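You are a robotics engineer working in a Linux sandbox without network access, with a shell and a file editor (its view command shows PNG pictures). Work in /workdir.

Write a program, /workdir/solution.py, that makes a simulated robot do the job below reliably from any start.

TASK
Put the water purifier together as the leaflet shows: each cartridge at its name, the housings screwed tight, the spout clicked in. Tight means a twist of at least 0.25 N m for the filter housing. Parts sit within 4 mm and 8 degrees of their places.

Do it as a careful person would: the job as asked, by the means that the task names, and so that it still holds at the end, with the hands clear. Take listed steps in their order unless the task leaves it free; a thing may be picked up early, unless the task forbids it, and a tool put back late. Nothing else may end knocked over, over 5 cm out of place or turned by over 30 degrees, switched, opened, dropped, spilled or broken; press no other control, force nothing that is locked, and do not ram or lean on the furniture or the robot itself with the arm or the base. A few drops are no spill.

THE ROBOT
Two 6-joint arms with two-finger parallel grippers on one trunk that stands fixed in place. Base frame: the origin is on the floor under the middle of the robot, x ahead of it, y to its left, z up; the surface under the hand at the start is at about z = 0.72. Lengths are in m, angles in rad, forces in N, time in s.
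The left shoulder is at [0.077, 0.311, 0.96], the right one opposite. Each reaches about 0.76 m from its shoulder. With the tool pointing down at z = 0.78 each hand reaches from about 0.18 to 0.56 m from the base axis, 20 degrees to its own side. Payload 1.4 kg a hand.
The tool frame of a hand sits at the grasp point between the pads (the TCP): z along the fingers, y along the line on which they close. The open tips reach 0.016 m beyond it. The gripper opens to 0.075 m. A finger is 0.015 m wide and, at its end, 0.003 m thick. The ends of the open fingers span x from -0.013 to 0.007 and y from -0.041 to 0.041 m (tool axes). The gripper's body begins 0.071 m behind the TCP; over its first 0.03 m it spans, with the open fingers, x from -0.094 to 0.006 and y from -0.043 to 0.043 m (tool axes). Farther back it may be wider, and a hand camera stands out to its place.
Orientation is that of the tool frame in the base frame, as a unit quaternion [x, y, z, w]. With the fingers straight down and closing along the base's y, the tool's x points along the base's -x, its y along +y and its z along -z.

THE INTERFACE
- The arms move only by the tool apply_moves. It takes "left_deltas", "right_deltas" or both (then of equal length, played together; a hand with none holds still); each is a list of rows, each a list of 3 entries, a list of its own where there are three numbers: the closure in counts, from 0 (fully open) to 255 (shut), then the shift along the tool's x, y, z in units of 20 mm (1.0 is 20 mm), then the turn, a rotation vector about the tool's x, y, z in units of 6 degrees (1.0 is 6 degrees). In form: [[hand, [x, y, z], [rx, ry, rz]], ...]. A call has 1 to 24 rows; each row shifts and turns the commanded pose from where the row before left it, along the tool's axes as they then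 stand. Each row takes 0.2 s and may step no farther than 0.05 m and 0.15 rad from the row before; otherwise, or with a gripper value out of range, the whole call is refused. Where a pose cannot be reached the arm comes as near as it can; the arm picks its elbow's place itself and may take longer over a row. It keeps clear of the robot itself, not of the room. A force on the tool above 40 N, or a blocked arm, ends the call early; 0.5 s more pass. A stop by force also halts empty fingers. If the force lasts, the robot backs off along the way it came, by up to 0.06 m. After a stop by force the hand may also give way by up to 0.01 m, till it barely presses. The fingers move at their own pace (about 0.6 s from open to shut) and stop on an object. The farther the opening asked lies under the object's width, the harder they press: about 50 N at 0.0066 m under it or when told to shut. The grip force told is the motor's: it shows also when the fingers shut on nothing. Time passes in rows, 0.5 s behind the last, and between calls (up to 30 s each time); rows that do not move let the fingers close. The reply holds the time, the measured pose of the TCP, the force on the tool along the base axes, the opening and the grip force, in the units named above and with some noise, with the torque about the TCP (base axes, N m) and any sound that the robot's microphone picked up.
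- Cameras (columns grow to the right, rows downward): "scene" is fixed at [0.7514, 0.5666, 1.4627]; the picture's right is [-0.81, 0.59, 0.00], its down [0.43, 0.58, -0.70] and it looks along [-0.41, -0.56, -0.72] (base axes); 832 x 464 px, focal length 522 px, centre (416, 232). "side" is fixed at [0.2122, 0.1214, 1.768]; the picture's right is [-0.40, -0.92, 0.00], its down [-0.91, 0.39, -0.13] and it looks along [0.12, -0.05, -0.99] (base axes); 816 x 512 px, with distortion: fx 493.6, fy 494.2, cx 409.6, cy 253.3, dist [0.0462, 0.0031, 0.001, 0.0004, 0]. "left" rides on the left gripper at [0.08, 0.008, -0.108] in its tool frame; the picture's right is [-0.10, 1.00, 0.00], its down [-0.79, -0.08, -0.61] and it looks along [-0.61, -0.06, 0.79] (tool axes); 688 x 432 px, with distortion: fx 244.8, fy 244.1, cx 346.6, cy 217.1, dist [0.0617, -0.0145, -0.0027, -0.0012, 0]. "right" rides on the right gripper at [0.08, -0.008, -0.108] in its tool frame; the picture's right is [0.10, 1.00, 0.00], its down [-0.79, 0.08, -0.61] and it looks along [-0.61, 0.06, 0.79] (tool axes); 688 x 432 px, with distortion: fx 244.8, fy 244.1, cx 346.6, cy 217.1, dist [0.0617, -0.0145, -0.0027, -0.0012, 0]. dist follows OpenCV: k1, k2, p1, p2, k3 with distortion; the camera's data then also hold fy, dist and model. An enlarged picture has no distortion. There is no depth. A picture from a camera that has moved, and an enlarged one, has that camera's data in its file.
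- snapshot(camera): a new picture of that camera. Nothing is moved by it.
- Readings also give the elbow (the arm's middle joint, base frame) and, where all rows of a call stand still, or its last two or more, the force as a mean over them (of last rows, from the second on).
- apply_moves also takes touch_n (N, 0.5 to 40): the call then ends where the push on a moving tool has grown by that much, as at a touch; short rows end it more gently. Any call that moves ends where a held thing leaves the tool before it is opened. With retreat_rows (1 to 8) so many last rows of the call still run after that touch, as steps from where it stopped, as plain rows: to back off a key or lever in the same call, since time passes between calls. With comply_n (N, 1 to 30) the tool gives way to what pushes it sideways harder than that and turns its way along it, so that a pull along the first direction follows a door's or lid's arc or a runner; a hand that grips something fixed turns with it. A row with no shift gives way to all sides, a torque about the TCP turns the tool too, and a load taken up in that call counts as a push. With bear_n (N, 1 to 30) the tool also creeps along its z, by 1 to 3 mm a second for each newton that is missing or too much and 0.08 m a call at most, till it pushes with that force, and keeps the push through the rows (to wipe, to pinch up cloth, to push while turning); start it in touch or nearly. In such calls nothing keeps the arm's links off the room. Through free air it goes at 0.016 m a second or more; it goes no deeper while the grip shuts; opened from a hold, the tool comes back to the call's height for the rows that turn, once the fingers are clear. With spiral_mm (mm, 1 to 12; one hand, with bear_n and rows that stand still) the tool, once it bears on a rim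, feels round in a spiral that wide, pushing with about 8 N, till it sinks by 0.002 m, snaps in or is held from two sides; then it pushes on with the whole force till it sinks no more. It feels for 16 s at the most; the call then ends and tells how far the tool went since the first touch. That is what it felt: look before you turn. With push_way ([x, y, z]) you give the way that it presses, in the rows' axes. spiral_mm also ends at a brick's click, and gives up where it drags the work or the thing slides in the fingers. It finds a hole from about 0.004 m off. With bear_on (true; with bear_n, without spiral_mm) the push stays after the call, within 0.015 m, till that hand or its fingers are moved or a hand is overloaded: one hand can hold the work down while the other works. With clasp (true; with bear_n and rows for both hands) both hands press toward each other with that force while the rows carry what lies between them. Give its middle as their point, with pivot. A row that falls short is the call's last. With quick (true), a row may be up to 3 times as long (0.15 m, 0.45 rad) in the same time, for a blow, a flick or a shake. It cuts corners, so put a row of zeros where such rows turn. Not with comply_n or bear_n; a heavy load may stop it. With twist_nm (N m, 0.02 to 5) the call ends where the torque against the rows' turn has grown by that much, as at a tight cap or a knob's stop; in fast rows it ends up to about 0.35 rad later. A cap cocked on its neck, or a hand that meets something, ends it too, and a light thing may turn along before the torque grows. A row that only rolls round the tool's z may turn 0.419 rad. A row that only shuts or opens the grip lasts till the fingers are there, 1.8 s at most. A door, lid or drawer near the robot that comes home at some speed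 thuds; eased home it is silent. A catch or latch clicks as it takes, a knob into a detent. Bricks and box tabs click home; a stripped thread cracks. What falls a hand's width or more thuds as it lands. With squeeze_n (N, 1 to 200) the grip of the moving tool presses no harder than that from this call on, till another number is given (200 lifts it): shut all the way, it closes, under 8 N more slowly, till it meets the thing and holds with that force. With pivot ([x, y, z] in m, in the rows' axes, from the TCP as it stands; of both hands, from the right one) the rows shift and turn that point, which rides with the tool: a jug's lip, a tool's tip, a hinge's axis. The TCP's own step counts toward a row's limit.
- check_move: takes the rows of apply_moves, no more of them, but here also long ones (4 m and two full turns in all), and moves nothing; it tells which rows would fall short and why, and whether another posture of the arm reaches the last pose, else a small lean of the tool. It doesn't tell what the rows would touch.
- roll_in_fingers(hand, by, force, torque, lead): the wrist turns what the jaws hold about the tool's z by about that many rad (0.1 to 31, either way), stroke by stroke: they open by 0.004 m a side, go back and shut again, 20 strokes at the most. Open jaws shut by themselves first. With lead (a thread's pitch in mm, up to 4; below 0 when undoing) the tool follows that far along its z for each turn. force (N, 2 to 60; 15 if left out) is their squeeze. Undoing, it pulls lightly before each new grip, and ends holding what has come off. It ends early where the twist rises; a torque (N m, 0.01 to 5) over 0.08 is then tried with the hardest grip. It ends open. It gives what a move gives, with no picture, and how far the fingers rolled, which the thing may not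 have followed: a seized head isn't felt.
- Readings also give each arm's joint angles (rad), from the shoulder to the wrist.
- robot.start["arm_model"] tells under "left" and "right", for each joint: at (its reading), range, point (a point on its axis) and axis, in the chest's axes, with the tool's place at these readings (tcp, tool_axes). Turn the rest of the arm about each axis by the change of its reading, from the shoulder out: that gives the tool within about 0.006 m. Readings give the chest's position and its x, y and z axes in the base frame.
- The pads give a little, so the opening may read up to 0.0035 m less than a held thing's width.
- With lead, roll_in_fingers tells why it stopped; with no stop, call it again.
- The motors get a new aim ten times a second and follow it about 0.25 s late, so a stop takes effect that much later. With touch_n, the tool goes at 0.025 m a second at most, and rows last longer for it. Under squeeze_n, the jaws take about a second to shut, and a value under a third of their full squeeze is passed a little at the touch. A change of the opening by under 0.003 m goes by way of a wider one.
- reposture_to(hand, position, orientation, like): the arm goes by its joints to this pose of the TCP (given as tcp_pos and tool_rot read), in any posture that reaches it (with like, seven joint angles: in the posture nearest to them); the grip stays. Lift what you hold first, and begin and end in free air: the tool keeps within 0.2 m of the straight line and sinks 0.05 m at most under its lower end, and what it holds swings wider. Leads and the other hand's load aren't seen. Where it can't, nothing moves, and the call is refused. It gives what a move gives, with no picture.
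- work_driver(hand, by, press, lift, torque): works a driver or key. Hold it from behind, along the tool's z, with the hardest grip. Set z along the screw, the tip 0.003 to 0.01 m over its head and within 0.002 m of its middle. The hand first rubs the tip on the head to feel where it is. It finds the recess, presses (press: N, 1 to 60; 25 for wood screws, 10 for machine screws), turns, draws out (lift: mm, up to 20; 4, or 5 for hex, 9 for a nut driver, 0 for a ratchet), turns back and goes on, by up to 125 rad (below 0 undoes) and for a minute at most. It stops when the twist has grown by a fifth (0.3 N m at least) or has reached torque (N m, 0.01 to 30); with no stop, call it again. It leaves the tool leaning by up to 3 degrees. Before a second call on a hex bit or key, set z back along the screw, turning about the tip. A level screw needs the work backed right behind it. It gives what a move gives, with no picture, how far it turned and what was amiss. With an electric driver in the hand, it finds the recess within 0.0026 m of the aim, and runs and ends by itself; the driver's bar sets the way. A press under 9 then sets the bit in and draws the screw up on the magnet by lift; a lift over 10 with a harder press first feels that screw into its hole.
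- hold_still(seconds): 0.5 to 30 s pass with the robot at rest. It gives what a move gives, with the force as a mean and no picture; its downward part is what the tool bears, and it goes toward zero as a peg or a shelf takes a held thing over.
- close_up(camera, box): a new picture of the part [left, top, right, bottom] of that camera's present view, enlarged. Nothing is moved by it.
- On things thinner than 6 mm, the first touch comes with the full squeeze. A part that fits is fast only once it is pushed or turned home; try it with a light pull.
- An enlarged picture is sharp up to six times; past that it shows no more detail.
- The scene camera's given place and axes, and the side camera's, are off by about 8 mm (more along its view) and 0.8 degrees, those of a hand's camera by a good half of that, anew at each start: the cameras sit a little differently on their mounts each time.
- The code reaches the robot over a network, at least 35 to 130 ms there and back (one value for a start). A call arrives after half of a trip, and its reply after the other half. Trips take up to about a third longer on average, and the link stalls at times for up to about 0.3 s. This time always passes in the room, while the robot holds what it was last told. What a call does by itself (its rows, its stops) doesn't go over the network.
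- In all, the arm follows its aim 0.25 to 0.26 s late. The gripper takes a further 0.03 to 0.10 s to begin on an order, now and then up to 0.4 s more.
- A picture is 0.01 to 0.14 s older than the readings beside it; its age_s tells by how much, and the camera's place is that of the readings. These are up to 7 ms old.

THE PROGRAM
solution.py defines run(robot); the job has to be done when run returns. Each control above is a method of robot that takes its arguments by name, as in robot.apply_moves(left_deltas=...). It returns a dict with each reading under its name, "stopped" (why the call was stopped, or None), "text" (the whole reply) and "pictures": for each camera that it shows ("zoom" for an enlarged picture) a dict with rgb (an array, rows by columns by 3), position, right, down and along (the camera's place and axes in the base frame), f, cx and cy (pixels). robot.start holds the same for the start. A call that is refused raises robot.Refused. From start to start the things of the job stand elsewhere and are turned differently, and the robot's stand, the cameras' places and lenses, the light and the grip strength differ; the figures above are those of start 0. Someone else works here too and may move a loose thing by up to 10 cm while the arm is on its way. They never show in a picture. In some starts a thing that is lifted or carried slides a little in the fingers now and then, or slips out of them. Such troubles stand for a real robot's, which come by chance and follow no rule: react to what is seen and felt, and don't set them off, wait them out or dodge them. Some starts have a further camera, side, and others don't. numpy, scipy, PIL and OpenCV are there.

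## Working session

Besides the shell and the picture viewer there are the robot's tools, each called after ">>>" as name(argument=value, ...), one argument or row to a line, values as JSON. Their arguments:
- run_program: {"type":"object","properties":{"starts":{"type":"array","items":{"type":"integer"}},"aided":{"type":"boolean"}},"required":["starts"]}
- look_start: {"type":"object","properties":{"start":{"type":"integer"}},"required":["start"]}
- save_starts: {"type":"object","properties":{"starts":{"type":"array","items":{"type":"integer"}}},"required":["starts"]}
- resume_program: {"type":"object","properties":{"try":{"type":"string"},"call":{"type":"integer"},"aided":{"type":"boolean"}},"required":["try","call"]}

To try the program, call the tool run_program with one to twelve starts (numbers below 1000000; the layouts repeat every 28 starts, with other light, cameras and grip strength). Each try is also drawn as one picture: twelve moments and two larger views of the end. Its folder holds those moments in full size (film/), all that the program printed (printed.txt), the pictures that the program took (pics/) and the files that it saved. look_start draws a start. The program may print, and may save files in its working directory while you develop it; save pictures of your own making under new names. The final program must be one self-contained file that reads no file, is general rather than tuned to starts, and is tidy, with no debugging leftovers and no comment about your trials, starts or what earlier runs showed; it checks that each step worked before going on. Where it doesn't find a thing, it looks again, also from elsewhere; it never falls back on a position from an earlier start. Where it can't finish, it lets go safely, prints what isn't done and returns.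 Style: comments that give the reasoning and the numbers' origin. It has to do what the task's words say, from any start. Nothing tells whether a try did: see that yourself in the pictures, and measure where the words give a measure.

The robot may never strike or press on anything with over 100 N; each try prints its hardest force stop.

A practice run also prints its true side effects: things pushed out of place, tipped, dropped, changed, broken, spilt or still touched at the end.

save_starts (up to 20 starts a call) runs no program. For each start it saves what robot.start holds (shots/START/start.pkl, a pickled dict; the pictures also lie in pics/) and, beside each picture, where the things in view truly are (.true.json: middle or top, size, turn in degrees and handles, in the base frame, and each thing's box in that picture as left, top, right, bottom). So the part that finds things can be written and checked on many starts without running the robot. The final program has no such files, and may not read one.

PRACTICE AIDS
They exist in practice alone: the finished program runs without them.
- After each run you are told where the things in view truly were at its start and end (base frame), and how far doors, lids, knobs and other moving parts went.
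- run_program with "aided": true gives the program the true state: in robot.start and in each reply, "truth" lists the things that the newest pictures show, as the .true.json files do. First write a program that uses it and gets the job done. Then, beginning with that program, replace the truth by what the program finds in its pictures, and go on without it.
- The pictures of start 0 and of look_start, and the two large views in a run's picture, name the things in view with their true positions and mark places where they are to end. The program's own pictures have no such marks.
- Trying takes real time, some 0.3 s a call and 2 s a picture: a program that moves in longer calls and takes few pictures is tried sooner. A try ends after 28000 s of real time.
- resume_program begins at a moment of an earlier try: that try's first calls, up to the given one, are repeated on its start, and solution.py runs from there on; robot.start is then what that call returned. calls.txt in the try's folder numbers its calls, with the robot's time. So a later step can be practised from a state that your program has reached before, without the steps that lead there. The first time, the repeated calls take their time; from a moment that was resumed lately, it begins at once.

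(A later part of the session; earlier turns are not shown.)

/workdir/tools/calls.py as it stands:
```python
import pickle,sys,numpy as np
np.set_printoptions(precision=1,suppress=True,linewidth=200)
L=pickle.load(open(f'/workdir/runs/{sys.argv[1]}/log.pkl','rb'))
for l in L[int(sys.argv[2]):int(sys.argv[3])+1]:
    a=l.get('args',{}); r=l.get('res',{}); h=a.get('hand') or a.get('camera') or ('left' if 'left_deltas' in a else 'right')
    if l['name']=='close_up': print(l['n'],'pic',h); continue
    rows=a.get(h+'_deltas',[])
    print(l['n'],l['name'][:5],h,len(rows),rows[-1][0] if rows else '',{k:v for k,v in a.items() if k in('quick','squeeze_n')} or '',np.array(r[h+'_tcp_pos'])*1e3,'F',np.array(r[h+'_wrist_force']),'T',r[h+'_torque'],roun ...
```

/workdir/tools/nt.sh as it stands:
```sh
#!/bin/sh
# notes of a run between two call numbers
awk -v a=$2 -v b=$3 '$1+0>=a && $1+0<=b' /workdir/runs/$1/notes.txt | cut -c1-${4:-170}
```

```bash
cd /workdir; cat src/89z_spout.py
```

```text
# ---------------------------------------------------------------- the spout

class Plumber(Turner):
    """Fits the spout, which cannot be set down on its way."""

    def trace_spout(self, arm, part):
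        """Find the held spout however far it has slid; its weight swings the foot away from the arch.
        Chrome has false edges all over, so the fit wins that explains the longest outline."""
        hold = part.grip.holds[part.hold]
        pinch, moves = carry(hold, part.grip.pad), (np.arange(0, 0.04, 0.0075), np.arange(-0.21, 0.46, 0.03), (-0.1, 0, 0.1))
        guesses = np.array([inverse(hold) @ pose(about_x(angle), pinch) @ pose(about_z(twist), -pinch - Z * slide)
                            for slide, angle, twist in itertools.product(*moves)])
        view = self.picture(arm, carry(self.tool(arm), np.vstack([guesses[:, :3, 3], part.grip.pad])))
        on_hand = self.chart.on_hand(view)
        fits = [view.fit(SPOUT, view.vote(SPOUT, at, 0.003), spread_of(0.04, 0.003), (), (4, 2)) for at in inverse(on_hand) @ guesses]
        fits = [fit for fit in fits if fit and fit.support > 0.55]
        if not fits:
            raise Trouble("the spout does not show in the hand")
        fits.sort(key=lambda fit: fit.count * (1.5 / fit.support - 2.5))
        # Of the five best, the one that agrees most with the others.
        feet = np.array([fit.pose[:3, 3] for fit in fits[:5]])
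        part.in_hand = on_hand @ fits[np.linalg.norm(feet - feet[:, None], axis=2).sum(1).argmin()].pose
        note("TRACE", carry(on_hand, feet) * 1e3, [round(fit.support, 2) for fit in fits[:5]], (hold @ part.in_hand)[:3, 3] * 1e3,
             view=view, shape=SPOUT, at=inverse(on_hand) @ part.in_hand)

    def footing(self, arm, part, shifts):
        """A pose in which the held spout can stand on the bare table, with room for these shifts of the hand."""
        hold = part.grip.holds[part.hold]
        spots = self.spots(0.04, 12) + self.spots(0.025, 4)
        places = np.array([upright(x, y, TABLE) @ SPINS for x, y, _ in spots]).reshape(-1, 4, 4)
        # A spout that has slid hangs about 0.03 m lower and 0.3 rad askew.
        tools = [pose(about_x(-0.3) @ hold[:3, :3], hold[:3, 3] + Z * 0.05)] + [shifted(hold, by) for by in shifts]
        costs = sum(self.strain(arm, part, self.where(part), places @ tool) for tool in tools)
        if not np.isfinite(costs).any():
            raise Trouble("there is no room to stand the spout on the table")
        return places[costs.argmin()]

    def stand_spout(self, arm, part, place):
        """Stand the spout's foot on the table, loosen the grip, and slide the hand back to its hold."""
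        hold = part.grip.holds[part.hold]
        self.trace_spout(arm, part)
        self.glide(arm, self.over(part, place, 0.02), 0.008)
        self.glide(arm, self.over(part, place, -0.012), 0.003)
        arm.set_opening(0, 3)
        for force in range(2, 15, 2):
            self.glide(arm, place @ hold, 0.003, force=-force * Z)
            note("SLIDE", force, (self.tool(arm) - place @ hold)[:3, 3] * 1e3, np.array(arm.reading("wrist_force")), arm.opening, arm.reading("finger_force"))
            if (self.tool(arm) - place @ hold)[2, 3] < 0.003:
                break
        arm.relax()
        part.in_hand = part.grasp = inverse(hold)

    def reseat_spout(self, arm, part):
        """Get the spout back to where the pads took it. Over the bare table nothing else passes for its foot."""
        hold, place = part.grip.holds[part.hold], self.footing(arm, part, (0, Z * 0.07))
        part.in_hand = part.grasp = inverse(hold)
        self.go_to_work(arm, shifted(place @ hold, Z * 0.07))
        for _ in range(3):
            if self.holds_well(arm, part):
                return
            try:
                self.stand_spout(arm, part, place)
            finally:
                arm.set_opening(0, part.grip.squeeze)
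            self.glide(arm, shifted(place @ hold, Z * 0.07))

    def lay_spout_down(self):
        """With its foot on the table and a light grip, the spout tips over onto its back as the hand sinks."""
        arm, part = self.spout.holder, self.spout
        if arm:
            hold = part.grip.holds[part.hold]
            arc = (about_x(-np.linspace(0, 1.35, 6)) - np.eye(3)) @ carry(hold, part.grip.pad)
            place = self.footing(arm, part, [Z * 0.07, *arc])
            self.go_to_work(arm, shifted(place @ hold, Z * 0.07))
            self.stand_spout(arm, part, place)
            with contextlib.suppress(Stopped):
                self.glide(arm, place @ shifted(hold, arc), 0.008)
            arm.set_opening(FULL_OPENING)
            part.holder = part.seat = None
            self.glide(arm, shifted(self.tool(arm), Z * 0.1))

    def hand_gap(self, tools, opening):
        """The least distance between the arms, with their tools at or backed off from these poses."""
        sets = []
        for arm, tool in zip(self.arms, tools):
            q = self.chart.joints(arm.side, shifted(tool, np.outer([0, -0.5, -1], tool[:3, 2]) * SPOUT_GRIP.stand_off))
            centres, radii = arm_balls(arm.side, q, hand_balls(opening), self.chart)
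            sets += [centres.reshape(-1, 3), np.tile(radii, 3)]
        return (np.linalg.norm(sets[0][:, None] - sets[2], axis=2) - sets[1][:, None] - sets[3]).min()

    def meeting(self, part, goal):
        """Where no arm does well at both the spout's block and its socket, one holds the spout up to
        the other. Returns its carry and the other's hold, or None if that is no easier."""
        self.brush = 0
        direct = self.easiest([part], goal, LIFT)
        limit = direct.cost - 2 if direct else np.inf
        if limit < 6:
            return None
        _, taking, takes = self.starts(part)[0]
        final = self.options(part, goal, fitting=True)[0]
        onward = np.min([final] + [costs + SET_DOWN_COST + (costs + final).min() for _, costs, _ in self.rests(part, False)], 0)
        taking, choices = np.where(abs(part.grip.leans) > 1, taking, np.inf), []
        for x, y, yaw in itertools.product((0.26, 0.34, 0.42), (-0.12, 0, 0.12), np.arange(12) * math.pi / 6):
            place = upright(x, y, OVER_BOARDS, yaw)
            balls = moved_balls(place, SPOUT.balls())
            if gaps(balls[:, :3], balls[:, 3], self.obstacles(None, part, parked=True)).min() > 0.03:
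                costs, tools = self.options(part, place)
                total = (taking + costs)[:, :, None] + (costs + onward)[::-1, None, :]
                choices += [(total[index], *index, place, tools) for index in zip(*np.nonzero(total < limit))]
        for cost, giver, low, top, place, tools in sorted(choices, key=lambda choice: choice[0])[:2000]:
            if self.hand_gap([tools[k, low if k == giver else top] for k in range(2)], part.width + 0.022) > 0.01:
                note("MEETING", cost, giver, np.degrees(part.grip.leans[[low, top]]), place[:3, 3], tools[giver, low, :3, 2], tools[1 - giver, top, :3, 2])
                return Carry(cost, part, self.arms[giver], takes[giver, low], np.eye(4), low, place, tools[giver, low], False), top
        return None

    def hand_over(self, plan, top):
        """Pass the spout on, unless it stands otherwise than was thought or the fingers miss it."""
        part = plan.part
        if not part.holder:
            if not self.pick(plan):
                return
            self.draw_spout(plan.arm, part)
        giver, taker = plan.arm, self.arms[plan.arm is self.arms[0]]
        self.go_to_work(giver, plan.put)
        tool = self.where(part) @ part.grip.holds[top]
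        way = -tool[:3, 2] * part.grip.stand_off
        self.travel(taker, shifted(tool, way), part.width + 0.022)
        taker.resync()
        try:
            self.close_in(taker, tool, way)
            if self.close_on(taker, part, part.grip.squeeze):
                part.hold = top
                self.take_hold(taker, part, self.where(part))
        finally:
            # The hand that does not have the spout makes way.
            free = giver if part.holder is taker else taker
            free.set_opening(part.width + 0.022)
            self.glide(free, self.tool(free) @ pose(at=-Z * part.grip.stand_off), 0.01)

    def swivels(self, arm, at, tool, angle):
        """Ways to turn the spout in its socket: the hand first leans farther about its pads, by up to
        0.5 rad, which adds to its reach. Returns the cost of each way and its leaning pose."""
        leant = tool @ pose(about_y(np.arange(6) * -0.1), SPOUT_GRIP.pad) @ pose(at=-SPOUT_GRIP.pad)
        costs = [self.strain(arm, self.spout, at, about_axis(at[:3, 3], one, np.linspace(0, angle, 8))).max() for one in leant]
        return costs + np.arange(6) * 0.1, leant

    def swivel(self, arm, part):
        """Turn the spout square, if the hand can, before its catch has taken."""
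        at, angle = self.where(part), -self.yaw_on_base(part)
        costs, leant = self.swivels(arm, at, self.tool(arm), angle)
        note("SWIVEL", math.degrees(angle), costs)
        if costs.min() < np.inf and not self.clicked():
            # The arm sags by up to 5 mm on the way.
            leant = shifted(leant[:costs.argmin() + 1], Z * 0.003)
            arm.relax()
            arm.set_opening(0, 3)
            self.glide(arm, leant, 0.004)
            arm.set_opening(0, part.grip.squeeze)
            part.in_hand = inverse(self.tool(arm)) @ at
            for tool in about_axis(at[:3, 3], leant[-1], np.linspace(0, angle, 5)[1:]):
                if not self.clicked():
                    self.glide(arm, tool, 0.004)
            note("SWIVELLED", math.degrees(self.yaw_on_base(part)), self.offset(part, at) * 1e3, np.array(arm.reading("wrist_force")), self.clicked())

    def first_seat(self, seat):
        """The seat itself or, at the end of the arms' reach, a turned one from which to swivel the spout."""
        self.brush, choices = 0, []
        taking = np.minimum(self.starts(self.spout)[0][1], 3)
        for angle in np.radians([0, -20, 20, -30, 30, -40, 40, -50, 50]):
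            at = self.base.mark.pose @ seat @ pose(about_z(angle))
            costs, tools = self.options(self.spout, at, fitting=True)
            best = np.unravel_index((costs + taking).argmin(), costs.shape)
            extra = 1.5 + 3 * abs(angle) + self.swivels(self.arms[best[0]], at, tools[best], -angle)[0].min() if angle else 0
            choices.append((costs[best] + taking[best] + extra, abs(angle), angle))
            if not angle and costs[best] < 6:
                break
        note("FIRST SEAT", np.array(choices)[:, 0])
        return seat @ pose(about_z(min(choices)[2]))

    def put_spout(self, seat):
        """The catch also keeps it from turning. Where no hand can take it from its block to stand
        square, it first goes in turned, and is swivelled or else drawn out and put in with a new hold."""
        if self.where(self.spout) is None:
            raise Trouble("the spout is not to be seen")
        first = self.first_seat(seat)
        for _ in range(5):
            meeting = self.meeting(self.spout, self.base.mark.pose @ first)
            if not meeting:
                break
            self.hand_over(*meeting)
        arm, part = self.fetch([self.spout], first, LIFT)
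        self.link.heard, part.seat = "", seat @ pose(about_z(self.yaw_on_base(part)))
        # To be swivelled, it stays 6 mm short of its catch.
        short = 0.006 if heading(first[:3, 0]) else 0
        self.insert(arm, part, self.base, at_height(seat, BASE.socket_top), BASE.socket_top - SPOUT_SEAT - short, 0.0006, 0.1)
        if short:
            self.swivel(arm, part)
        self.click_in(arm)
        part.seat = seat @ pose(about_z(self.yaw_on_base(part)))
        try:
            self.let_go(arm, part, self.base.mark.pose @ part.seat)
            if self.tool(arm)[:3, 2] @ self.where(part)[:3, 1] > 0.3:
                # On the arch's side, the finger tips are not yet past it.
                self.glide(arm, self.tool(arm) @ pose(at=-Z * 0.025), 0.01)
            part.seat = seat @ pose(about_z(self.see_heading(part)))
        finally:
            part.mark = None

    def see_heading(self, part):
        """Views from above tell which way the fitted spout points, but one alone may be 4 degrees off."""
        views, yaws = [], []
        while len(yaws) < 3 and len(views) < 5:
            part.mark = None
            views.append(self.peer(corners(SPOUT, self.where(part), 0.015), views))
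            self.spot(views[-1], part, SPOUT.plain - 0.12)
            if part.mark:
                yaws.append(self.yaw_on_base(part))
        note("SPOUT YAW", np.degrees(yaws), math.degrees(np.median(yaws or [0])))
        return np.median(yaws or [self.yaw_on_base(part)])

    def spout_is_in(self):
        """Its heading is seen to about 2 degrees, which leaves 5.5 of the 8 that are allowed."""
        spout = self.spout
        return spout.seat is not None and not spout.holder and self.clicked() and abs(self.yaw_on_base(spout)) < math.radians(5.5)

    def clicked(self):
        """The spout's catch snaps as it takes and pops as it lets go."""
        return self.link.heard.rfind("snap") > self.link.heard.rfind("pop")

    def click_in(self, arm):
        """Press harder and harder until the catch snaps; past 12 N the spout pivots in the fingers."""
        for force in (4, 8, 12):
            if not self.clicked():
                self.glide(arm, shifted(self.tool(arm), -0.002 * Z), 0.003, force=-force * Z)
                note("CLICK", force, self.clicked(), np.array(arm.reading("wrist_force")))
        arm.relax()
        if not self.clicked():
            raise Trouble("the spout does not click in")

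    def yaw_on_base(self, part):
        return heading((inverse(self.base.mark.pose) @ self.where(part))[:3, 0])
```

```bash
cd /workdir; grep -n -E "FIRST SEAT|MEETING|PLAN spout|TROUBLE|SWIVEL|CLICK" runs/042_start156/notes.txt | cut -c1-220 | head -20
```

```text
854:669 FIRST SEAT [ 7.6  6.7  inf  7.3  inf  9.1  inf 10.9  inf]
855:669 PLAN spout 3.731 right 30 True [ 0.541 -0.034  0.752] -20 1 0
885:699 SWIVEL 20.3 [1.8 0.5 0.5 0.6 0.7 0.8]
886:707 SWIVELLED -0.3307 [-0.1 -0.7  1.4] [-8.7 -2.8 -1.7] False
887:708 CLICK 4 False [1.2 0.6 4.3]
889:709 CLICK 8 True [ 3.   0.1 10.9]
914:722 FIRST SEAT [10.   9.6  inf 10.1  inf 11.9  inf 13.8  inf]
915:722 PLAN spout 9.015 right 34 True [ 0.541 -0.034  0.752] -20 1 0
924:736 TROUBLE stopped in row 10 (right hand): the held thing left the tool; the commanded pose is now the measured one
927:738 FIRST SEAT [11.2  9.8  inf 10.3  inf 12.   inf 13.9  inf]
928:738 PLAN spout 9.65 right 34 True [ 0.541 -0.034  0.752] -20 1 0
934:751 PLAN spout 10.3 right 34 True [ 0.541 -0.034  0.752] -20 1 0
940:764 PLAN spout 10.95 right 34 True [ 0.541 -0.034  0.752] -20 1 0
946:777 PLAN spout 11.58 right 34 True [ 0.541 -0.034  0.752] -20 1 0
952:788 PLAN spout 12.41 right 34 True [ 0.541 -0.034  0.752] -20 1 0
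958:800 PLAN spout 13.46 right 34 True [ 0.541 -0.034  0.752] -20 1 0
964:808 PLAN spout 14.51 right 34 True [ 0.541 -0.034  0.752] -20 1 0
970:821 PLAN spout 15.56 right 34 True [ 0.541 -0.034  0.752] -20 1 0
976:829 PLAN spout 16.62 right 34 True [ 0.541 -0.034  0.752] -20 1 0
982:841 PLAN spout 17.68 right 34 True [ 0.541 -0.034  0.752] -20 1 0
```

```bash
cd /workdir; grep -n -E "FIRST SEAT|MEETING|PLAN spout|TROUBLE|SWIVEL|CLICK|SPOUT YAW" runs/042_start166/notes.txt | cut -c1-220 | head -50; for r in runs/041_*; do echo $r; grep -E "FIRST SEAT|MEETING|PLAN spout|TROUBLE|SWIVEL|CLICK|SPOUT YAW" $r/notes.txt | cut -c1-200; done
```

```text
936:727 FIRST SEAT [ inf  8.9  inf  7.9 13.9  9.4 11.5 11.1 11.5]
937:727 PLAN spout 4.304 right 30 True [ 0.526 -0.003  0.752] -30 1 0
972:775 SWIVEL 30.56 [inf 1.1 0.6 0.6 0.7 0.8]
973:783 SWIVELLED -0.3047 [-1.6 -0.1 -0.4] [-9.4 -4.3 -2. ] False
975:784 CLICK 4 True [2.6 2.6 6.1]
977:785 TROUBLE the spout does not click in
988:807 FIRST SEAT [ inf  9.2  inf  8.8 13.9 10.  11.5 11.4 11.5]
989:807 PLAN spout 5.158 right 30 True [ 0.526 -0.003  0.752] -30 1 0
1017:838 SWIVEL 30.42 [1.4 0.6 0.5 0.6 0.8 0.9]
1019:839 TROUBLE the spout does not click in
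1024:843 FIRST SEAT [ inf  9.7  inf  9.8 13.9 10.8 11.5 11.7 11.5]
1025:843 PLAN spout 6.569 right 30 True [ 0.526 -0.003  0.752] -20 1 0
1053:873 SWIVEL 20.12 [1.4 0.6 0.5 0.6 0.7 0.9]
1054:881 SWIVELLED -0.2391 [-0.594 -0.491  0.446] [-8.5 -3.8 -1.2] False
1056:882 CLICK 4 True [3.6 1.3 8.3]
1077:895 SPOUT YAW [4.7 3.7 4.6] 4.61
runs/041_start16
25 FIRST SEAT [7.6 6.7 inf 6.9 inf 7.3 inf 7.9 inf]
25 PLAN spout 3.688 right 30 True [ 0.541 -0.032  0.752] -20 1 0
59 SWIVEL 20.26 [1.4 0.5 0.5 0.6 0.7 0.8]
63 SWIVELLED -20.26 [ 0. -0.  0.] [ 9.   3.6 -0.7] True
76 SPOUT YAW [-19.5 -20.8 -21.7] -20.76
76 FIRST SEAT [7.6 7.3 inf 7.5 inf 8.  inf 8.5 inf]
76 PLAN spout 4.315 right 30 True [ 0.541 -0.032  0.752] -20 1 0
108 SWIVEL 20.35 [2.1 0.5 0.5 0.6 0.7 0.8]
116 SWIVELLED 0.2333 [-1.5 -0.7 -0.1] [-9.2 -2.  -2.1] False
117 CLICK 4 True [ 1.  -0.5  6.7]
130 SPOUT YAW [0.6 0.8 1.3] 0.779
runs/041_start26
81 FIRST SEAT [ inf  7.9 14.5  7.3 12.3  7.5 11.2  8.  11.3]
81 PLAN spout 3.709 right 30 True [ 0.528 -0.008  0.752] -30 1 0
211 SWIVEL 30.06 [1.5 0.6 0.5 0.6 0.7 0.9]
219 SWIVELLED 0.02859 [-0.  -0.   1.6] [-7.5 -2.  -2. ] False
220 CLICK 4 True [-0.8  1.7  3.4]
233 SPOUT YAW [3.1 2.7 4.6] 3.055
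runs/041_start44
22 FIRST SEAT [7.6 6.7 inf 6.9 inf 7.3 inf 7.9 inf]
22 PLAN spout 3.684 right 30 True [ 0.541 -0.035  0.752] -20 1 0
108 SWIVEL 19.51 [1.7 0.5 0.5 0.6 0.7 0.8]
123 SPOUT YAW [-25.4 -25.7 -32.9] -25.7
123 FIRST SEAT [7.5 7.  inf 7.3 inf 7.7 inf 8.3 inf]
123 PLAN spout 4.04 right 30 True [ 0.54  -0.035  0.752] -20 1 0
177 SWIVEL 19.43 [0.902 0.415 0.473 0.579 0.693 0.815]
185 SWIVELLED -0.1626 [-0.2 -1.6  1.1] [-8.9 -3.  -3. ] False
186 CLICK 4 True [3.5 2.3 6.9]
199 SPOUT YAW [-2.6 -3.4 -1.6] -2.608
runs/041_start54
78 FIRST SEAT [ inf  8.5 14.   7.5 11.4  7.7 11.   8.1 11.2]
78 PLAN spout 3.885 right 30 True [ 0.528 -0.     0.752] -30 1 0
117 SWIVEL 29.98 [inf 0.8 0.5 0.6 0.7 0.9]
121 SWIVELLED -29.98 [0. 0. 0.] [ 7.4  3.3 -0.7] True
134 SPOUT YAW [-30.  -28.8 -29.7] -29.74
134 FIRST SEAT [ inf  8.8 14.   8.3 11.4  8.5 11.   8.9 11.2]
134 PLAN spout 4.632 right 30 True [ 0.528 -0.001  0.752] -30 1 0
177 SWIVEL 30.22 [inf 2.  0.7 0.6 0.7 0.8]
185 SWIVELLED 0.0591 [-0.842 -0.37  -0.157] [-8.8 -2.6 -2.2] False
186 CLICK 4 False [0.  0.8 4.6]
187 CLICK 8 True [-3.  -0.4  9.4]
201 SPOUT YAW [4.2 3.3 3.7] 3.676
runs/041_start82
75 FIRST SEAT [ inf  8.1 14.5  7.4 12.2  7.6 11.2  8.  11.3]
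75 PLAN spout 3.783 right 30 True [ 0.528 -0.001  0.752] -30 1 0
128 SWIVEL 30.06 [inf 0.9 0.5 0.6 0.7 0.9]
136 SWIVELLED 0.01906 [-1.9  1.   1.7] [-9.7 -3.3 -2.3] False
137 CLICK 4 True [2.4 2.2 7. ]
150 SPOUT YAW [-5.7 -6.9 -7.5] -6.888
150 FIRST SEAT [ inf 10.4 14.4 10.2 12.  10.4 11.1 10.9 11.3]
150 PLAN spout 7.998 right 34 True [ 0.528 -0.001  0.752] -30 1 0
179 SWIVEL 30.27 [1.9 0.6 0.5 0.6 0.7 0.9]
187 SWIVELLED 0.1151 [-0.655 -0.194 -0.11 ] [-9.4 -3.7 -3.2] False
188 CLICK 4 True [2.5 1.9 6.8]
202 SPOUT YAW [ 0.291  0.017 -0.143] 0.0174
```

```bash
cd /workdir; sh tools/nt.sh 042_start156 669 740 230; python3 tools/calls.py 042_start156 706 738 | cut -c1-260
```

```text
669 observe base (1 40)
669   surprise 4.5 shift [-0.2  3.3  0.6]
669 observe housing (0.78 289)
669 examine housing ((0.7787 1 0 -20)) 1 [0.327 0.019 0.821] [ 0. -0.  1.]
669 SITS housing [-0.  -0.1 -1.1] [-0.432  0.155] 2.499
669 wall 1473 robot 1380
669 ===== click the spout in, arch to the front 1206
669 FIRST SEAT [ 7.6  6.7  inf  7.3  inf  9.1  inf 10.9  inf]
669 PLAN spout 3.731 right 30 True [ 0.541 -0.034  0.752] -20 1 0
669 travel right 1 2 1 [ 0.274 -0.484  0.945]
674 arch -0.9644 0.7265 0.7314
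674 observe spout (0.73 256)
674 examine spout ((0.731 1 1 92)) 1 [ 0.317 -0.483  0.852] [-0.016 -0.014  1.   ]
674 arch -0.01164 0.764 0.7751
674 observe spout (0.78 262)
674 examine spout ((0.7748 1 1 -88)) 1 [ 0.317 -0.482  0.852] [-0.021 -0.004  1.   ]
674 arch -3.628e-16 0.7663 0.7663
674 observe spout (0.77 259)
674   surprise 1.6 shift [0.662 0.445 0.112]
678 settle [ 0.253 -0.872  0.889] -> [-0.1 -0.2  1.1] [ 0.098 -0.115 -0.045] 2
679 gripped spout 0.008 55.1
683 BLOCK stayed -0.133 came 0.219 [-0.1 -1.3 -3.5]
683 travel right 1 1 1 [ 0.539 -0.036  0.942]
686 observe base (0.92 36)
686   surprise 3 shift [1.3 0.7 1.5]
687 held spout (0.76 201 1.8 [-5.4 -8.4  9.2 -1.   0.9  0.6])
693 settle [-1.9 -0.4 -3.6] -> [-0.061 -0.343 -0.963] [-0.129  0.185 -0.06 ] 5
694 held spout (0.78 208 1.7 [ 1.5 -0.1 -2.5 -0.5 -0.3 -0.4])
694 observe base (0.96 66)
694   surprise 2.8 shift [1.5 1.1 0.9]
694 ALIGN spout [ 0.667 -0.411] 2.492 [0.069 0.2  ] 2
695 settle [ 0.46  -0.522 -0.508] -> [ 0.135  0.028 -0.517] [-0.143  0.096  0.067] 1
696 held spout (0.74 200 1.7 [ 1.   0.4 -1.5  0.1 -0.2 -0.1])
696 observe base (0.96 65)
696   surprise 2.9 shift [1.1 0.5 0.5]
696 ALIGN spout [ 0.433 -0.228] 2.512 [0.078 0.188] 2
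698 PUSH spout 0.012 [  1.6   1.2 -14.3] [8.4 5.  1. ]
699 PUSH spout 0.0129 [ -0.3  -0.  -14.4] [ 6.3  3.4 -0.7]
699 SWIVEL 20.3 [1.8 0.5 0.5 0.6 0.7 0.8]
707 SWIVELLED -0.3307 [-0.1 -0.7  1.4] [-8.7 -2.8 -1.7] False
708 CLICK 4 False [1.2 0.6 4.3]
709 SOUND (heard: snap)
709 CLICK 8 True [ 3.   0.1 10.9]
711 SOUND (heard: pop)
713 travel right 1 1 1 [ 0.4 -0.1  1. ]
715 observe base (0.99 68)
715   surprise 2.9 shift [ 1.6  1.8 -0.8]
715 arch 2.227 0.663 0.6753
715 observe spout (0.68 183)
715 examine spout ((0.675 1 0 -20)) 1 [ 0.541 -0.034  0.872] [ 0. -0.  1.]
715 travel right 1 1 1 [ 0.3 -0.4  1. ]
717 travel left 1 1 1 [0.4 0.1 1. ]
719 observe base (1 30)
719   surprise 2.3 shift [-0.  -0.6 -1.9]
719 arch -0.3077 0.5877 0.6449
719 observe spout (0.64 138)
719 examine spout ((0.6446 1 0 -20)) 1 [ 0.541 -0.034  0.872] [ 0. -0.  1.]
719 travel left 1 1 1 [0.3 0.4 1. ]
720 travel right 1 1 1 [ 0.3 -0.   1. ]
722 observe base (1 47)
722   surprise 3.7 shift [3.  0.5 1.7]
722 arch 0.2224 0.8273 0.8248
722 observe spout (0.82 113)
722 examine spout ((0.8244 1 0 -20)) 1 [ 0.541 -0.034  0.872] [ 0. -0.  1.]
722 SPOUT YAW [ 4.6 -1.1  4. ] 4.012
722 wall 1588 robot 1489
722 ===== click the spout in, arch to the front 1298
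722 FIRST SEAT [10.   9.6  inf 10.1  inf 11.9  inf 13.8  inf]
722 PLAN spout 9.015 right 34 True [ 0.541 -0.034  0.752] -20 1 0
722 travel right 1 2 1 [ 0.529 -0.077  0.964]
725 observe base (0.91 21)
725   surprise 3.4 shift [ 0.167 -0.079  0.805]
732 settle [1.3 0.8 0.8] -> [ 1.1 -1.9  1.9] [-0.272 -0.196 -0.085] 5
733 SOUND (heard: snap)
733 gripped spout 0.0075 55.1
734 STOPPED apply_moves stopped in row 10 (right hand): the held thing left the tool; the commanded pose is now the measured one
734 SOUND (heard: pop)
736 TROUBLE stopped in row 10 (right hand): the held thing left the tool; the commanded pose is now the measured one
736 wall 1613 robot 1507
736 ===== click the spout in, arch to the front 1326
738 FIRST SEAT [11.2  9.8  inf 10.3  inf 12.   inf 13.9  inf]
738 PLAN spout 9.65 right 34 True [ 0.541 -0.034  0.752] -20 1 0
738 travel right 1 2 1 [ 0.529 -0.077  0.964]
706 apply right 8 255  [544.6 -27.5 910.1] F [-8.1 -3.3 -1.7] T [-0.08, -0.05, -0.09] 7.6  
707 apply right 8 255  [544.8 -28.2 910.7] F [-8.7 -2.8 -1.7] T [-0.08, -0.04, -0.1] 7.6  
708 apply right 3 255  [544.6 -28.5 905.1] F [1.2 0.6 4.3] T [0.01, 0.0, -0.02] 7.6  
709 apply right 3 255  [544.9 -29.6 902.3] F [ 3.   0.1 10.9] T [0.06, 0.24, 0.14] 7.6 snap 
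710 apply right 2 255  [544.4 -27.  905.6] F [-1.2 -0.8  1.3] T [-0.01, 0.11, 0.17] 7.6  
711 apply right 2 190 {'squeeze_n': 200} [544.7 -27.5 905.8] F [1.3 1.5 0.3] T [-0.01, 0.09, 0.0] 18.8 pop 
712 apply right 10 190  [533.2 -69.9 974. ] F [2.7 2.3 0.2] T [-0.03, -0.04, -0.07] 18.8  
713 apply right 6 190  [528.3 -82.1 997. ] F [ 0.6  1.8 -2.6] T [-0.04, -0.05, -0.09] 18.8  
714 apply right 12 190  [ 419.3  -88.4 1012.2] F [3.7 1.9 1.2] T [0.12, -0.02, -0.04] 18.8  
715 pic right
716 apply right 24 190  [ 318.9 -409.1 1012.4] F [ 5.5 -0.2  2.1] T [-0.09, -0.02, 0.04] 18.8  
717 apply right 1 190  [ 318.8 -408.9 1012.4] F [ 3.7 -1.6  2.2] T [-0.12, -0.03, 0.04] 18.8  
718 apply left 14 167  [ 422.1   97.6 1008.5] F [-4.8  2.7 -2.7] T [0.08, 0.07, -0.06] 26.0  
719 pic left
720 apply left 15 167  [ 307.6  422.5 1008.5] F [3.9 1.8 1.3] T [-0.05, -0.13, 0.05] 26.0  
721 apply right 19 190  [ 352.9   -0.1 1014.5] F [-3.4 -4.6 -4. ] T [-0.05, 0.05, -0.03] 18.8  
722 pic right
723 apply right 17 173  [534.6 -65.5 972.4] F [-8.2 -2.7 -3. ] T [-0.03, -0.09, -0.06] 23.8  
724 repos right 0   [534.1 -65.  973.2] F [ 0.4 -0.4  0.2] T [0.01, 0.04, -0.01] 23.8  
725 pic right
726 apply right 12 173  [542.8 -35.4 913.6] F [-3.  -1.3  1. ] T [-0.01, 0.06, 0.11] 23.8  
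727 apply right 5 173  [546.5 -28.3 906.9] F [-8.6 -5.6 -1.1] T [0.01, 0.07, 0.04] 23.8  
728 apply right 2 173 {'quick': True} [546.8 -29.4 907.8] F [-0.1  1.  -0.7] T [0.02, 0.02, 0.01] 23.8  
729 apply right 2 173 {'quick': True} [544.3 -31.  906.9] F [ 0.1 -0.6 -1.1] T [-0.01, 0.04, 0.01] 23.8  
730 apply right 2 173 {'quick': True} [547.9 -30.1 908.1] F [-0.4 -0.9 -1. ] T [0.01, -0.01, 0.0] 23.8  
731 apply right 2 173 {'quick': True} [547.  -30.2 907.6] F [-0.9 -1.1 -0.8] T [0.01, -0.04, 0.02] 23.8  
732 apply right 2 173 {'quick': True} [546.3 -31.  907.8] F [ 2.2  1.3 -0.2] T [-0.02, -0.02, -0.01] 23.8  
733 apply right 2 255 {'squeeze_n': 50} [546.3 -28.8 907.7] F [7.  3.5 1.8] T [-0.18, 0.22, 0.03] 7.5 snap 
734 apply right 10 255  [548.2 -28.3 949.7] F [2.1 0.6 1.4] T [-0.02, 0.03, 0.02] 0.0 pop stopped in row 10 (right hand): the held thing left the tool
735 repos left 0   [ 305.8  422.2 1007.7] F [ 0.   0.7 -0.3] T [0.03, -0.01, -0.01] 26.0  
736 repos right 0   [547.9 -28.3 949.5] F [-3.4 -1.8 -1.4] T [0.06, -0.01, 0.0] 0.0  
737 apply right 1 255  [547.5 -27.7 950. ] F [-5.6 -2.8 -2.4] T [0.0, -0.04, -0.01] 0.0  
738 apply right 2 211 {'squeeze_n': 200} [548.2 -27.  951.2] F [-1.  -0.3 -0.9] T [0.01, -0.02, 0.0] 12.7  
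```

```bash
cd /workdir; cat src/90_job.py; cat src/88_fit.py
```

```text
# ---------------------------------------------------------------- the job

class Job(Plumber):
    def to_do(self):
        """The leaflet's steps that are left; within each, the neck that is hardest to reach comes first."""
        def reach(neck):
            return min(length(carry(self.base.mark.pose, [*BASE.necks[neck], 0]) - shoulder(side)) for side in SIDE.values())

        necks = sorted(range(3), key=reach, reverse=True) if self.base.mark else range(3)
        steps = [] if self.bare is not None else [("find the parts", self.survey)]
        steps += [(f"take the fallen {part.name} off the base", self.put_aside, part)
                  for part in self.cartridges + self.housings if part.mark and self.lies_on_base(part, part.mark.pose)]
        for height, put in ((RING_SEAT, self.put_ring), (CARTRIDGE_SEAT, self.put_cartridge),
                            (PLUG_SEAT, self.put_plug), (THREAD_START, self.put_housing)):
            for neck in necks:
                # The labels read sediment, carbon, mineral, towards the socket.
                parts = {RING_SEAT: self.rings, CARTRIDGE_SEAT: self.cartridges[neck:neck + 1],
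                         PLUG_SEAT: self.plugs, THREAD_START: self.housings}[height]
                seat = upright(*BASE.necks[neck], height)
                fitted = self.fitted_at(parts, seat)
                if not fitted:
                    steps.append((f"fit the {parts[0].name} at neck {neck + 1}", self.install, parts, seat, put))
                if parts is self.housings and not (fitted and fitted.tight):
                    steps.append((f"tighten the housing at neck {neck + 1}", self.tighten, seat))
        if not self.spout_is_in():
            steps.append(("click the spout in, arch to the front", self.put_spout, upright(*BASE.socket, SPOUT_SEAT)))
        return steps

    def free_hands(self):
        """Set down what the hands still hold, and open them. The spout cannot stand, so it is kept."""
        for arm in self.arms:
            part = self.held_by(arm)
            if part and not self.grips(arm, part):
                self.unhand(part)
            elif part:
                self.lift(arm, part)
                if part is not self.spout:
                    self.put_aside(part)
                elif part.can_be_fitted:
                    self.reseat_spout(arm, part)
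            if not self.held_by(arm) and arm.closure == 255:
                arm.relax()
                arm.set_opening(arm.opening + 0.013)

    def attempt(self, mishaps, step, *arguments):
        """Do a step; after mishaps, first free the hands and take stock if need be. Returns whether it worked."""
        try:
            if mishaps and self.bare is not None:
                self.free_hands()
                if (self.missing() or mishaps > 1) and not self.spout.holder:
                    self.survey()
            step(*arguments)
        except Trouble as trouble:
            print(f"Mishap: {trouble}.")
            note("TROUBLE", str(trouble))
            self.shunned += self.tried
            return False
        self.tried, self.shunned = [], []
        return True

    def leave(self):
        for step in (self.free_hands, self.lay_spout_down, *(functools.partial(self.park, arm) for arm in self.arms)):
            try:
                step()
            except Trouble as trouble:
                print(f"While clearing away: {trouble}.")

    def work(self):
        tries, mishaps = collections.Counter(), 0
        while self.to_do():
            name, *step = self.to_do()[0]
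            tries[name] += 1
            if tries[name] > 6:
                break
            note("=====", name, self.link.readings["time_s"])
            mishaps = 0 if self.attempt(mishaps, *step) else mishaps + 1
        self.leave()
        left = "; ".join(step[0] for step in self.to_do())
        print(f"Not done: {left}." if left else "The purifier is put together.")


def run(robot):
    Job(Link(robot)).work()


# ---------------------------------------------------------------- fitting the parts

def at_height(seat, height):
    return pose(seat[:3, :3], [*seat[:2, 3], height])


class Fitter(Porter):
    """Puts parts on and into the base. Seats and entries are poses on the thing that takes the part."""

    def align(self, arm, part, anchor, entry, height, tolerance, top):
        """Hold the part this high over an entry of the anchor; returns how high it is. Each picture
        shows both, up to top over the part's foot, so the arm's own errors drop out.

        The thin spout is aimed along the arc on which the shoulder alone lowers it, since no other
        joint has to break loose on that way.
        """
        for _ in range(8):
            place, way = self.where(anchor) @ entry, arm.fall(part.in_hand[:3, 3]) if part is self.spout else -Z
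            way = way / -way[2]
            if length(self.offset(part, place)[:2]) > 0.006:
                # Coming down on a slant, it could catch on the outside of the rim.
                self.settle(arm, self.over(part, place, height + 0.015), part.in_hand[:3, 3], Z, 0.003, 2)
            self.settle(arm, self.over(part, shifted(place, -way * height)), part.in_hand[:3, 3], unit(way), 0.7 * tolerance)
            seen = self.look(arm, about_place(place, 0.034, -0.005, height + top), [part, anchor])
            if anchor not in seen and not self.look(arm, None, [anchor]):
                raise Trouble(f"the {anchor.name} is not where it was")
            if part not in seen:
                self.check_held(arm, part)
            off = self.offset(part, self.where(anchor) @ entry)
            miss = length(off + way * off[2])
            note("ALIGN", part.name, (off + way * off[2])[:2] * 1e3, off[2] * 1e3, np.degrees(self.where(part)[:2, 2]), len(seen))
            if miss < tolerance and abs(off[2] - height) < 0.0022:
                break
        if miss > 2 * tolerance + 0.0005:
            raise Trouble(f"the {part.name} does not come to rest over its place")
        return off[2]

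    def push(self, arm, part, place, depth, **options):
        """Aim the held part this far below a pose; returns how deep it got. The joints are soft
        (0.35 N a mm), so a part that meets a rim is pressed with a few newtons only."""
        self.glide(arm, self.over(part, place, -depth), 0.003, **options)
        note("PUSH", part.name, depth, self.offset(part, place) * 1e3, np.array(arm.reading("wrist_force")))
        return -self.offset(part, place)[2]

    def insert(self, arm, part, anchor, entry, depth, tolerance, top):
        """Push the held part home, depth below the entry.

        Aimed 12 mm in, a part that stands on the rim reads as under 7 mm in and one that has entered
        as over 9. On the rim it creeps towards the shoulder, so most tries aim a little farther out.
        """
        beyond = np.zeros(3)
        for out in (0.0002, 0.0012, 0, 0.002, -0.001, 0.001, 0, -0.002):
            aside = beyond + out * unit((self.where(part)[:3, 3] - shoulder(arm.side)) * [1, 1, 0])
            aim = shifted(entry, aside @ self.where(anchor)[:3, :3])
            height = self.align(arm, part, anchor, aim, 0.003, tolerance, top)
            if part is self.spout:
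                arm.dip((height + 0.004) / -arm.fall(part.in_hand[:3, 3])[2])
            rim = at_height(self.where(part), (self.where(anchor) @ aim)[2, 3])
            if self.push(arm, part, rim, 0.012) > 0.0075:
                for force in (None, -4 * Z):
                    if self.push(arm, part, at_height(self.where(part), rim[2, 3]), depth + 0.001, force=force) > depth - 0.0025:
                        return
            else:
                beyond = self.depth_error(arm, part, anchor, entry, top)
            self.push(arm, part, at_height(self.where(part), rim[2, 3]), -0.005)
        raise Trouble(f"the {part.name} does not go in")

    def depth_error(self, arm, part, anchor, entry, top):
        """The camera is least sure of how far away a part is. If one that stands on the rim seems
        to be under it (by more than the chamfer's 1.5 mm), it is seen that much too far away."""
        arm.relax()
        self.look(arm, about_place(self.where(anchor) @ entry, 0.034, -0.005, top), [part, anchor])
        under = -self.offset(part, self.where(anchor) @ entry)[2] - 0.0015
        sight = self.offset(part, self.tool(arm) @ self.chart.on_hand(self.lenses[arm]))
        note("UNDER", under * 1e3, self.offset(part, self.where(anchor) @ entry) * 1e3)
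        return unit(sight) * np.clip(under, -0.003, 0.006)

    def find_at(self, part, seat, arm=None):
        """Look for a part at a seat: with this arm where it is, then from above until the part is
        seen to sit there. Its mark tells what was found."""
        # Meanwhile it counts as seated, for it may hide the base and be in an arm's way.
        views, before, part.seat, part.mark = [], part.seat, seat, None
        try:
            while len(views) < 3 and not (part.mark and self.sits(part, seat)):
                points = corners(part.shape, self.base.mark.pose @ seat, 0.015)
                views.append(self.picture(arm, points) if arm and not views else self.peer(points, views))
                self.spot(views[-1], part, part.shape.plain - 0.06 - 0.04 * len(views))
        finally:
            part.seat = before

    def spot(self, view, part, least):
        """Bring the base and a part at its seat up to date, if this share of its outline shows."""
        if self.observe(view, self.base):
            self.chart.solve()
        if part.mark:
            self.observe(view, part)
        else:
            place = self.where(part)
            share, mark, fits = self.examine([view], part, part.rivals(place) if part.shape is RING else [place])
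            if share > least:
                part.mark = mark
                self.chart.add(view, mark, fits[0][1])
        self.chart.solve()
        view.forget()

    def release(self, arm, part, seat):
        self.let_go(arm, part, self.base.mark.pose @ seat)
        self.find_at(part, seat, arm)

    def sits(self, part, seat):
        """The task allows 4 mm and 8 degrees. A plug has up to 2.8 mm of play, with its cartridge's.
        A housing that has stayed on the neck's rim is 3.5 mm or more off at half its height."""
        off = inverse(self.base.mark.pose @ seat) @ part.mark.pose
        note("SITS", part.name, off[:3, 3] * 1e3, np.degrees(off[:2, 2]), math.degrees(heading(off[:3, 0])))
        aside = length(carry(off, HOUSING.middle * (part.shape is HOUSING))[:2])
        wide, high = {PLUG: (0.0035, 0.0025), HOUSING: (0.0024, 0.0035)}.get(part.shape, (0.0025, 0.0025))
        return aside < wide and abs(off[2, 3]) < high and off[2, 2] > 0.9976

    def fitted_at(self, parts, seat):
        return next((part for part in parts if part.seat is not None and length((part.seat - seat)[:2, 3]) < 0.02), None)

    def amiss_at(self, parts, seat):
        """Those of these parts that are in a hand, or at the seat without being fitted."""
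        return [part for part in parts if part.holder or part.mark and length(self.offset(part, self.base.mark.pose @ seat)[:2]) < 0.04]

    def put_ring(self, rings, seat):
        """The ring has 0.6 mm of play and wedges when pushed, so it is let fall from just over the rim."""
        rim = at_height(seat, BASE.neck_top)
        arm, part = self.fetch(rings, shifted(rim, Z * 0.002), 0.025)
        self.align(arm, part, self.base, rim, 0.003, 0.0003, 0.012)
        self.release(arm, part, seat)

    def put_cartridge(self, cartridges, seat):
        arm, part = self.fetch(cartridges, seat, 0.04)
        self.insert(arm, part, self.base, at_height(seat, BASE.peg_top), BASE.peg_top - CARTRIDGE_SEAT, 0.0006, 0.04)
        arm.relax()
        self.release(arm, part, seat)

    def put_plug(self, plugs, seat):
        """The plug is aimed at the cartridge's own top, which has 1.4 mm of play on the base."""
        arm, part = self.fetch(plugs, seat, 0.03)
        host = self.fitted_at(self.cartridges, seat)
        host.mark = resting(host.shape, self.where(host), 0.002, 0.0003)
        try:
            top = host.shape.height
            self.insert(arm, part, host, pose(at=Z * top), CARTRIDGE_SEAT + top - PLUG_SEAT, 0.0004, 0.03)
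            host.seat = inverse(self.base.mark.pose) @ host.mark.pose
        finally:
            host.mark = None
        arm.relax()
        self.release(arm, part, seat)

    def check_plug(self, seat):
        """A plug lies loose in its cartridge, and cannot be seen once the housing is on."""
        plug = self.fitted_at(self.plugs, seat)
        self.find_at(plug, plug.seat)
        seen, plug.mark = plug.mark, None
        if not seen:
            plug.seat = None
            raise Trouble("an end plug has come off its cartridge")

    def lower_housing(self, housings, seat):
        """Bring a housing down over its plug, where there is 5 mm of play. Returns the arm and the part."""
        self.link.heard = ""
        self.check_plug(seat)
        rim, above = at_height(seat, BASE.neck_top), PLUG_SEAT + PLUG.height + 0.016
        arm, part = self.fetch(housings, at_height(seat, 0.04), above - 0.04)
        self.settle(arm, self.over(part, self.base.mark.pose @ rim, above - BASE.neck_top), part.in_hand[:3, 3], Z, 0.002)
        self.check_held(arm, part)
        if "thud" in self.link.heard:
            raise Trouble("something has fallen, perhaps the plug")
        self.settle(arm, self.over(part, self.base.mark.pose @ rim, above - BASE.neck_top), part.in_hand[:3, 3], Z, 0.001)
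        for height in (0.07, 0.012):
            if self.push(arm, part, self.base.mark.pose @ rim, -height) < -height - 0.008:
                raise Trouble("the housing does not go over its cartridge")
        return arm, part

    def retake_housing(self, part, seat):
        """Ease a housing that has stayed on its neck's rim off it. Returns the arm and the part."""
        for _ in range(3):
            plan = self.plan([part], self.where(part), 0.02)
            if self.pick(plan._replace(take=inverse(plan.place) @ plan.put) if plan.to_goal else plan):
                if not plan.to_goal or length(self.offset(part, self.base.mark.pose @ seat)) > 0.012:
                    break
                # It may have caught in the thread, so it is turned back as it rises.
                self.glide(plan.arm, shifted(about_axis(self.where(part)[:3, 3], self.tool(plan.arm), 0.15), Z * 0.006), 0.004)
                self.check_held(plan.arm, part)
                return plan.arm, part
        raise Trouble("the housing is not on its neck")

    def put_housing(self, housings, seat):
        """A push would drift onto the neck's rim, so the housing is let fall the last 5 mm."""
        amiss = self.amiss_at(housings, seat)
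        arm, part = self.retake_housing(amiss[0], seat) if amiss else self.lower_housing(housings, seat)
        self.align(arm, part, self.base, at_height(seat, BASE.neck_top), 0.003, 0.0008, 0.14)
        self.release(arm, part, seat)

    def install(self, parts, seat, put):
        """Have one of these like parts put at the seat, and see it there."""
        lost = [part for part in self.missing() if part in parts]
        if lost:
            # It may have slipped into its place, where a survey does not look.
            self.find_at(lost[0], seat)
        for attempt in range(5):
            loose = [part for part in parts if part.mark or part.holder]
            # A part that is in the hand, or amiss at the seat, has to be dealt with first.
            first = self.amiss_at(parts, seat)[:1]
            if first and first[0].mark and self.sits(first[0], seat):
                first[0].seat, first[0].mark = seat, None
                return
            if not first and (attempt or not loose):
                raise Trouble(f"the {parts[0].name} is not to be seen")
            if attempt < 4:
                put(first or loose, seat)
        raise Trouble(f"the {parts[0].name} does not sit right")
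```

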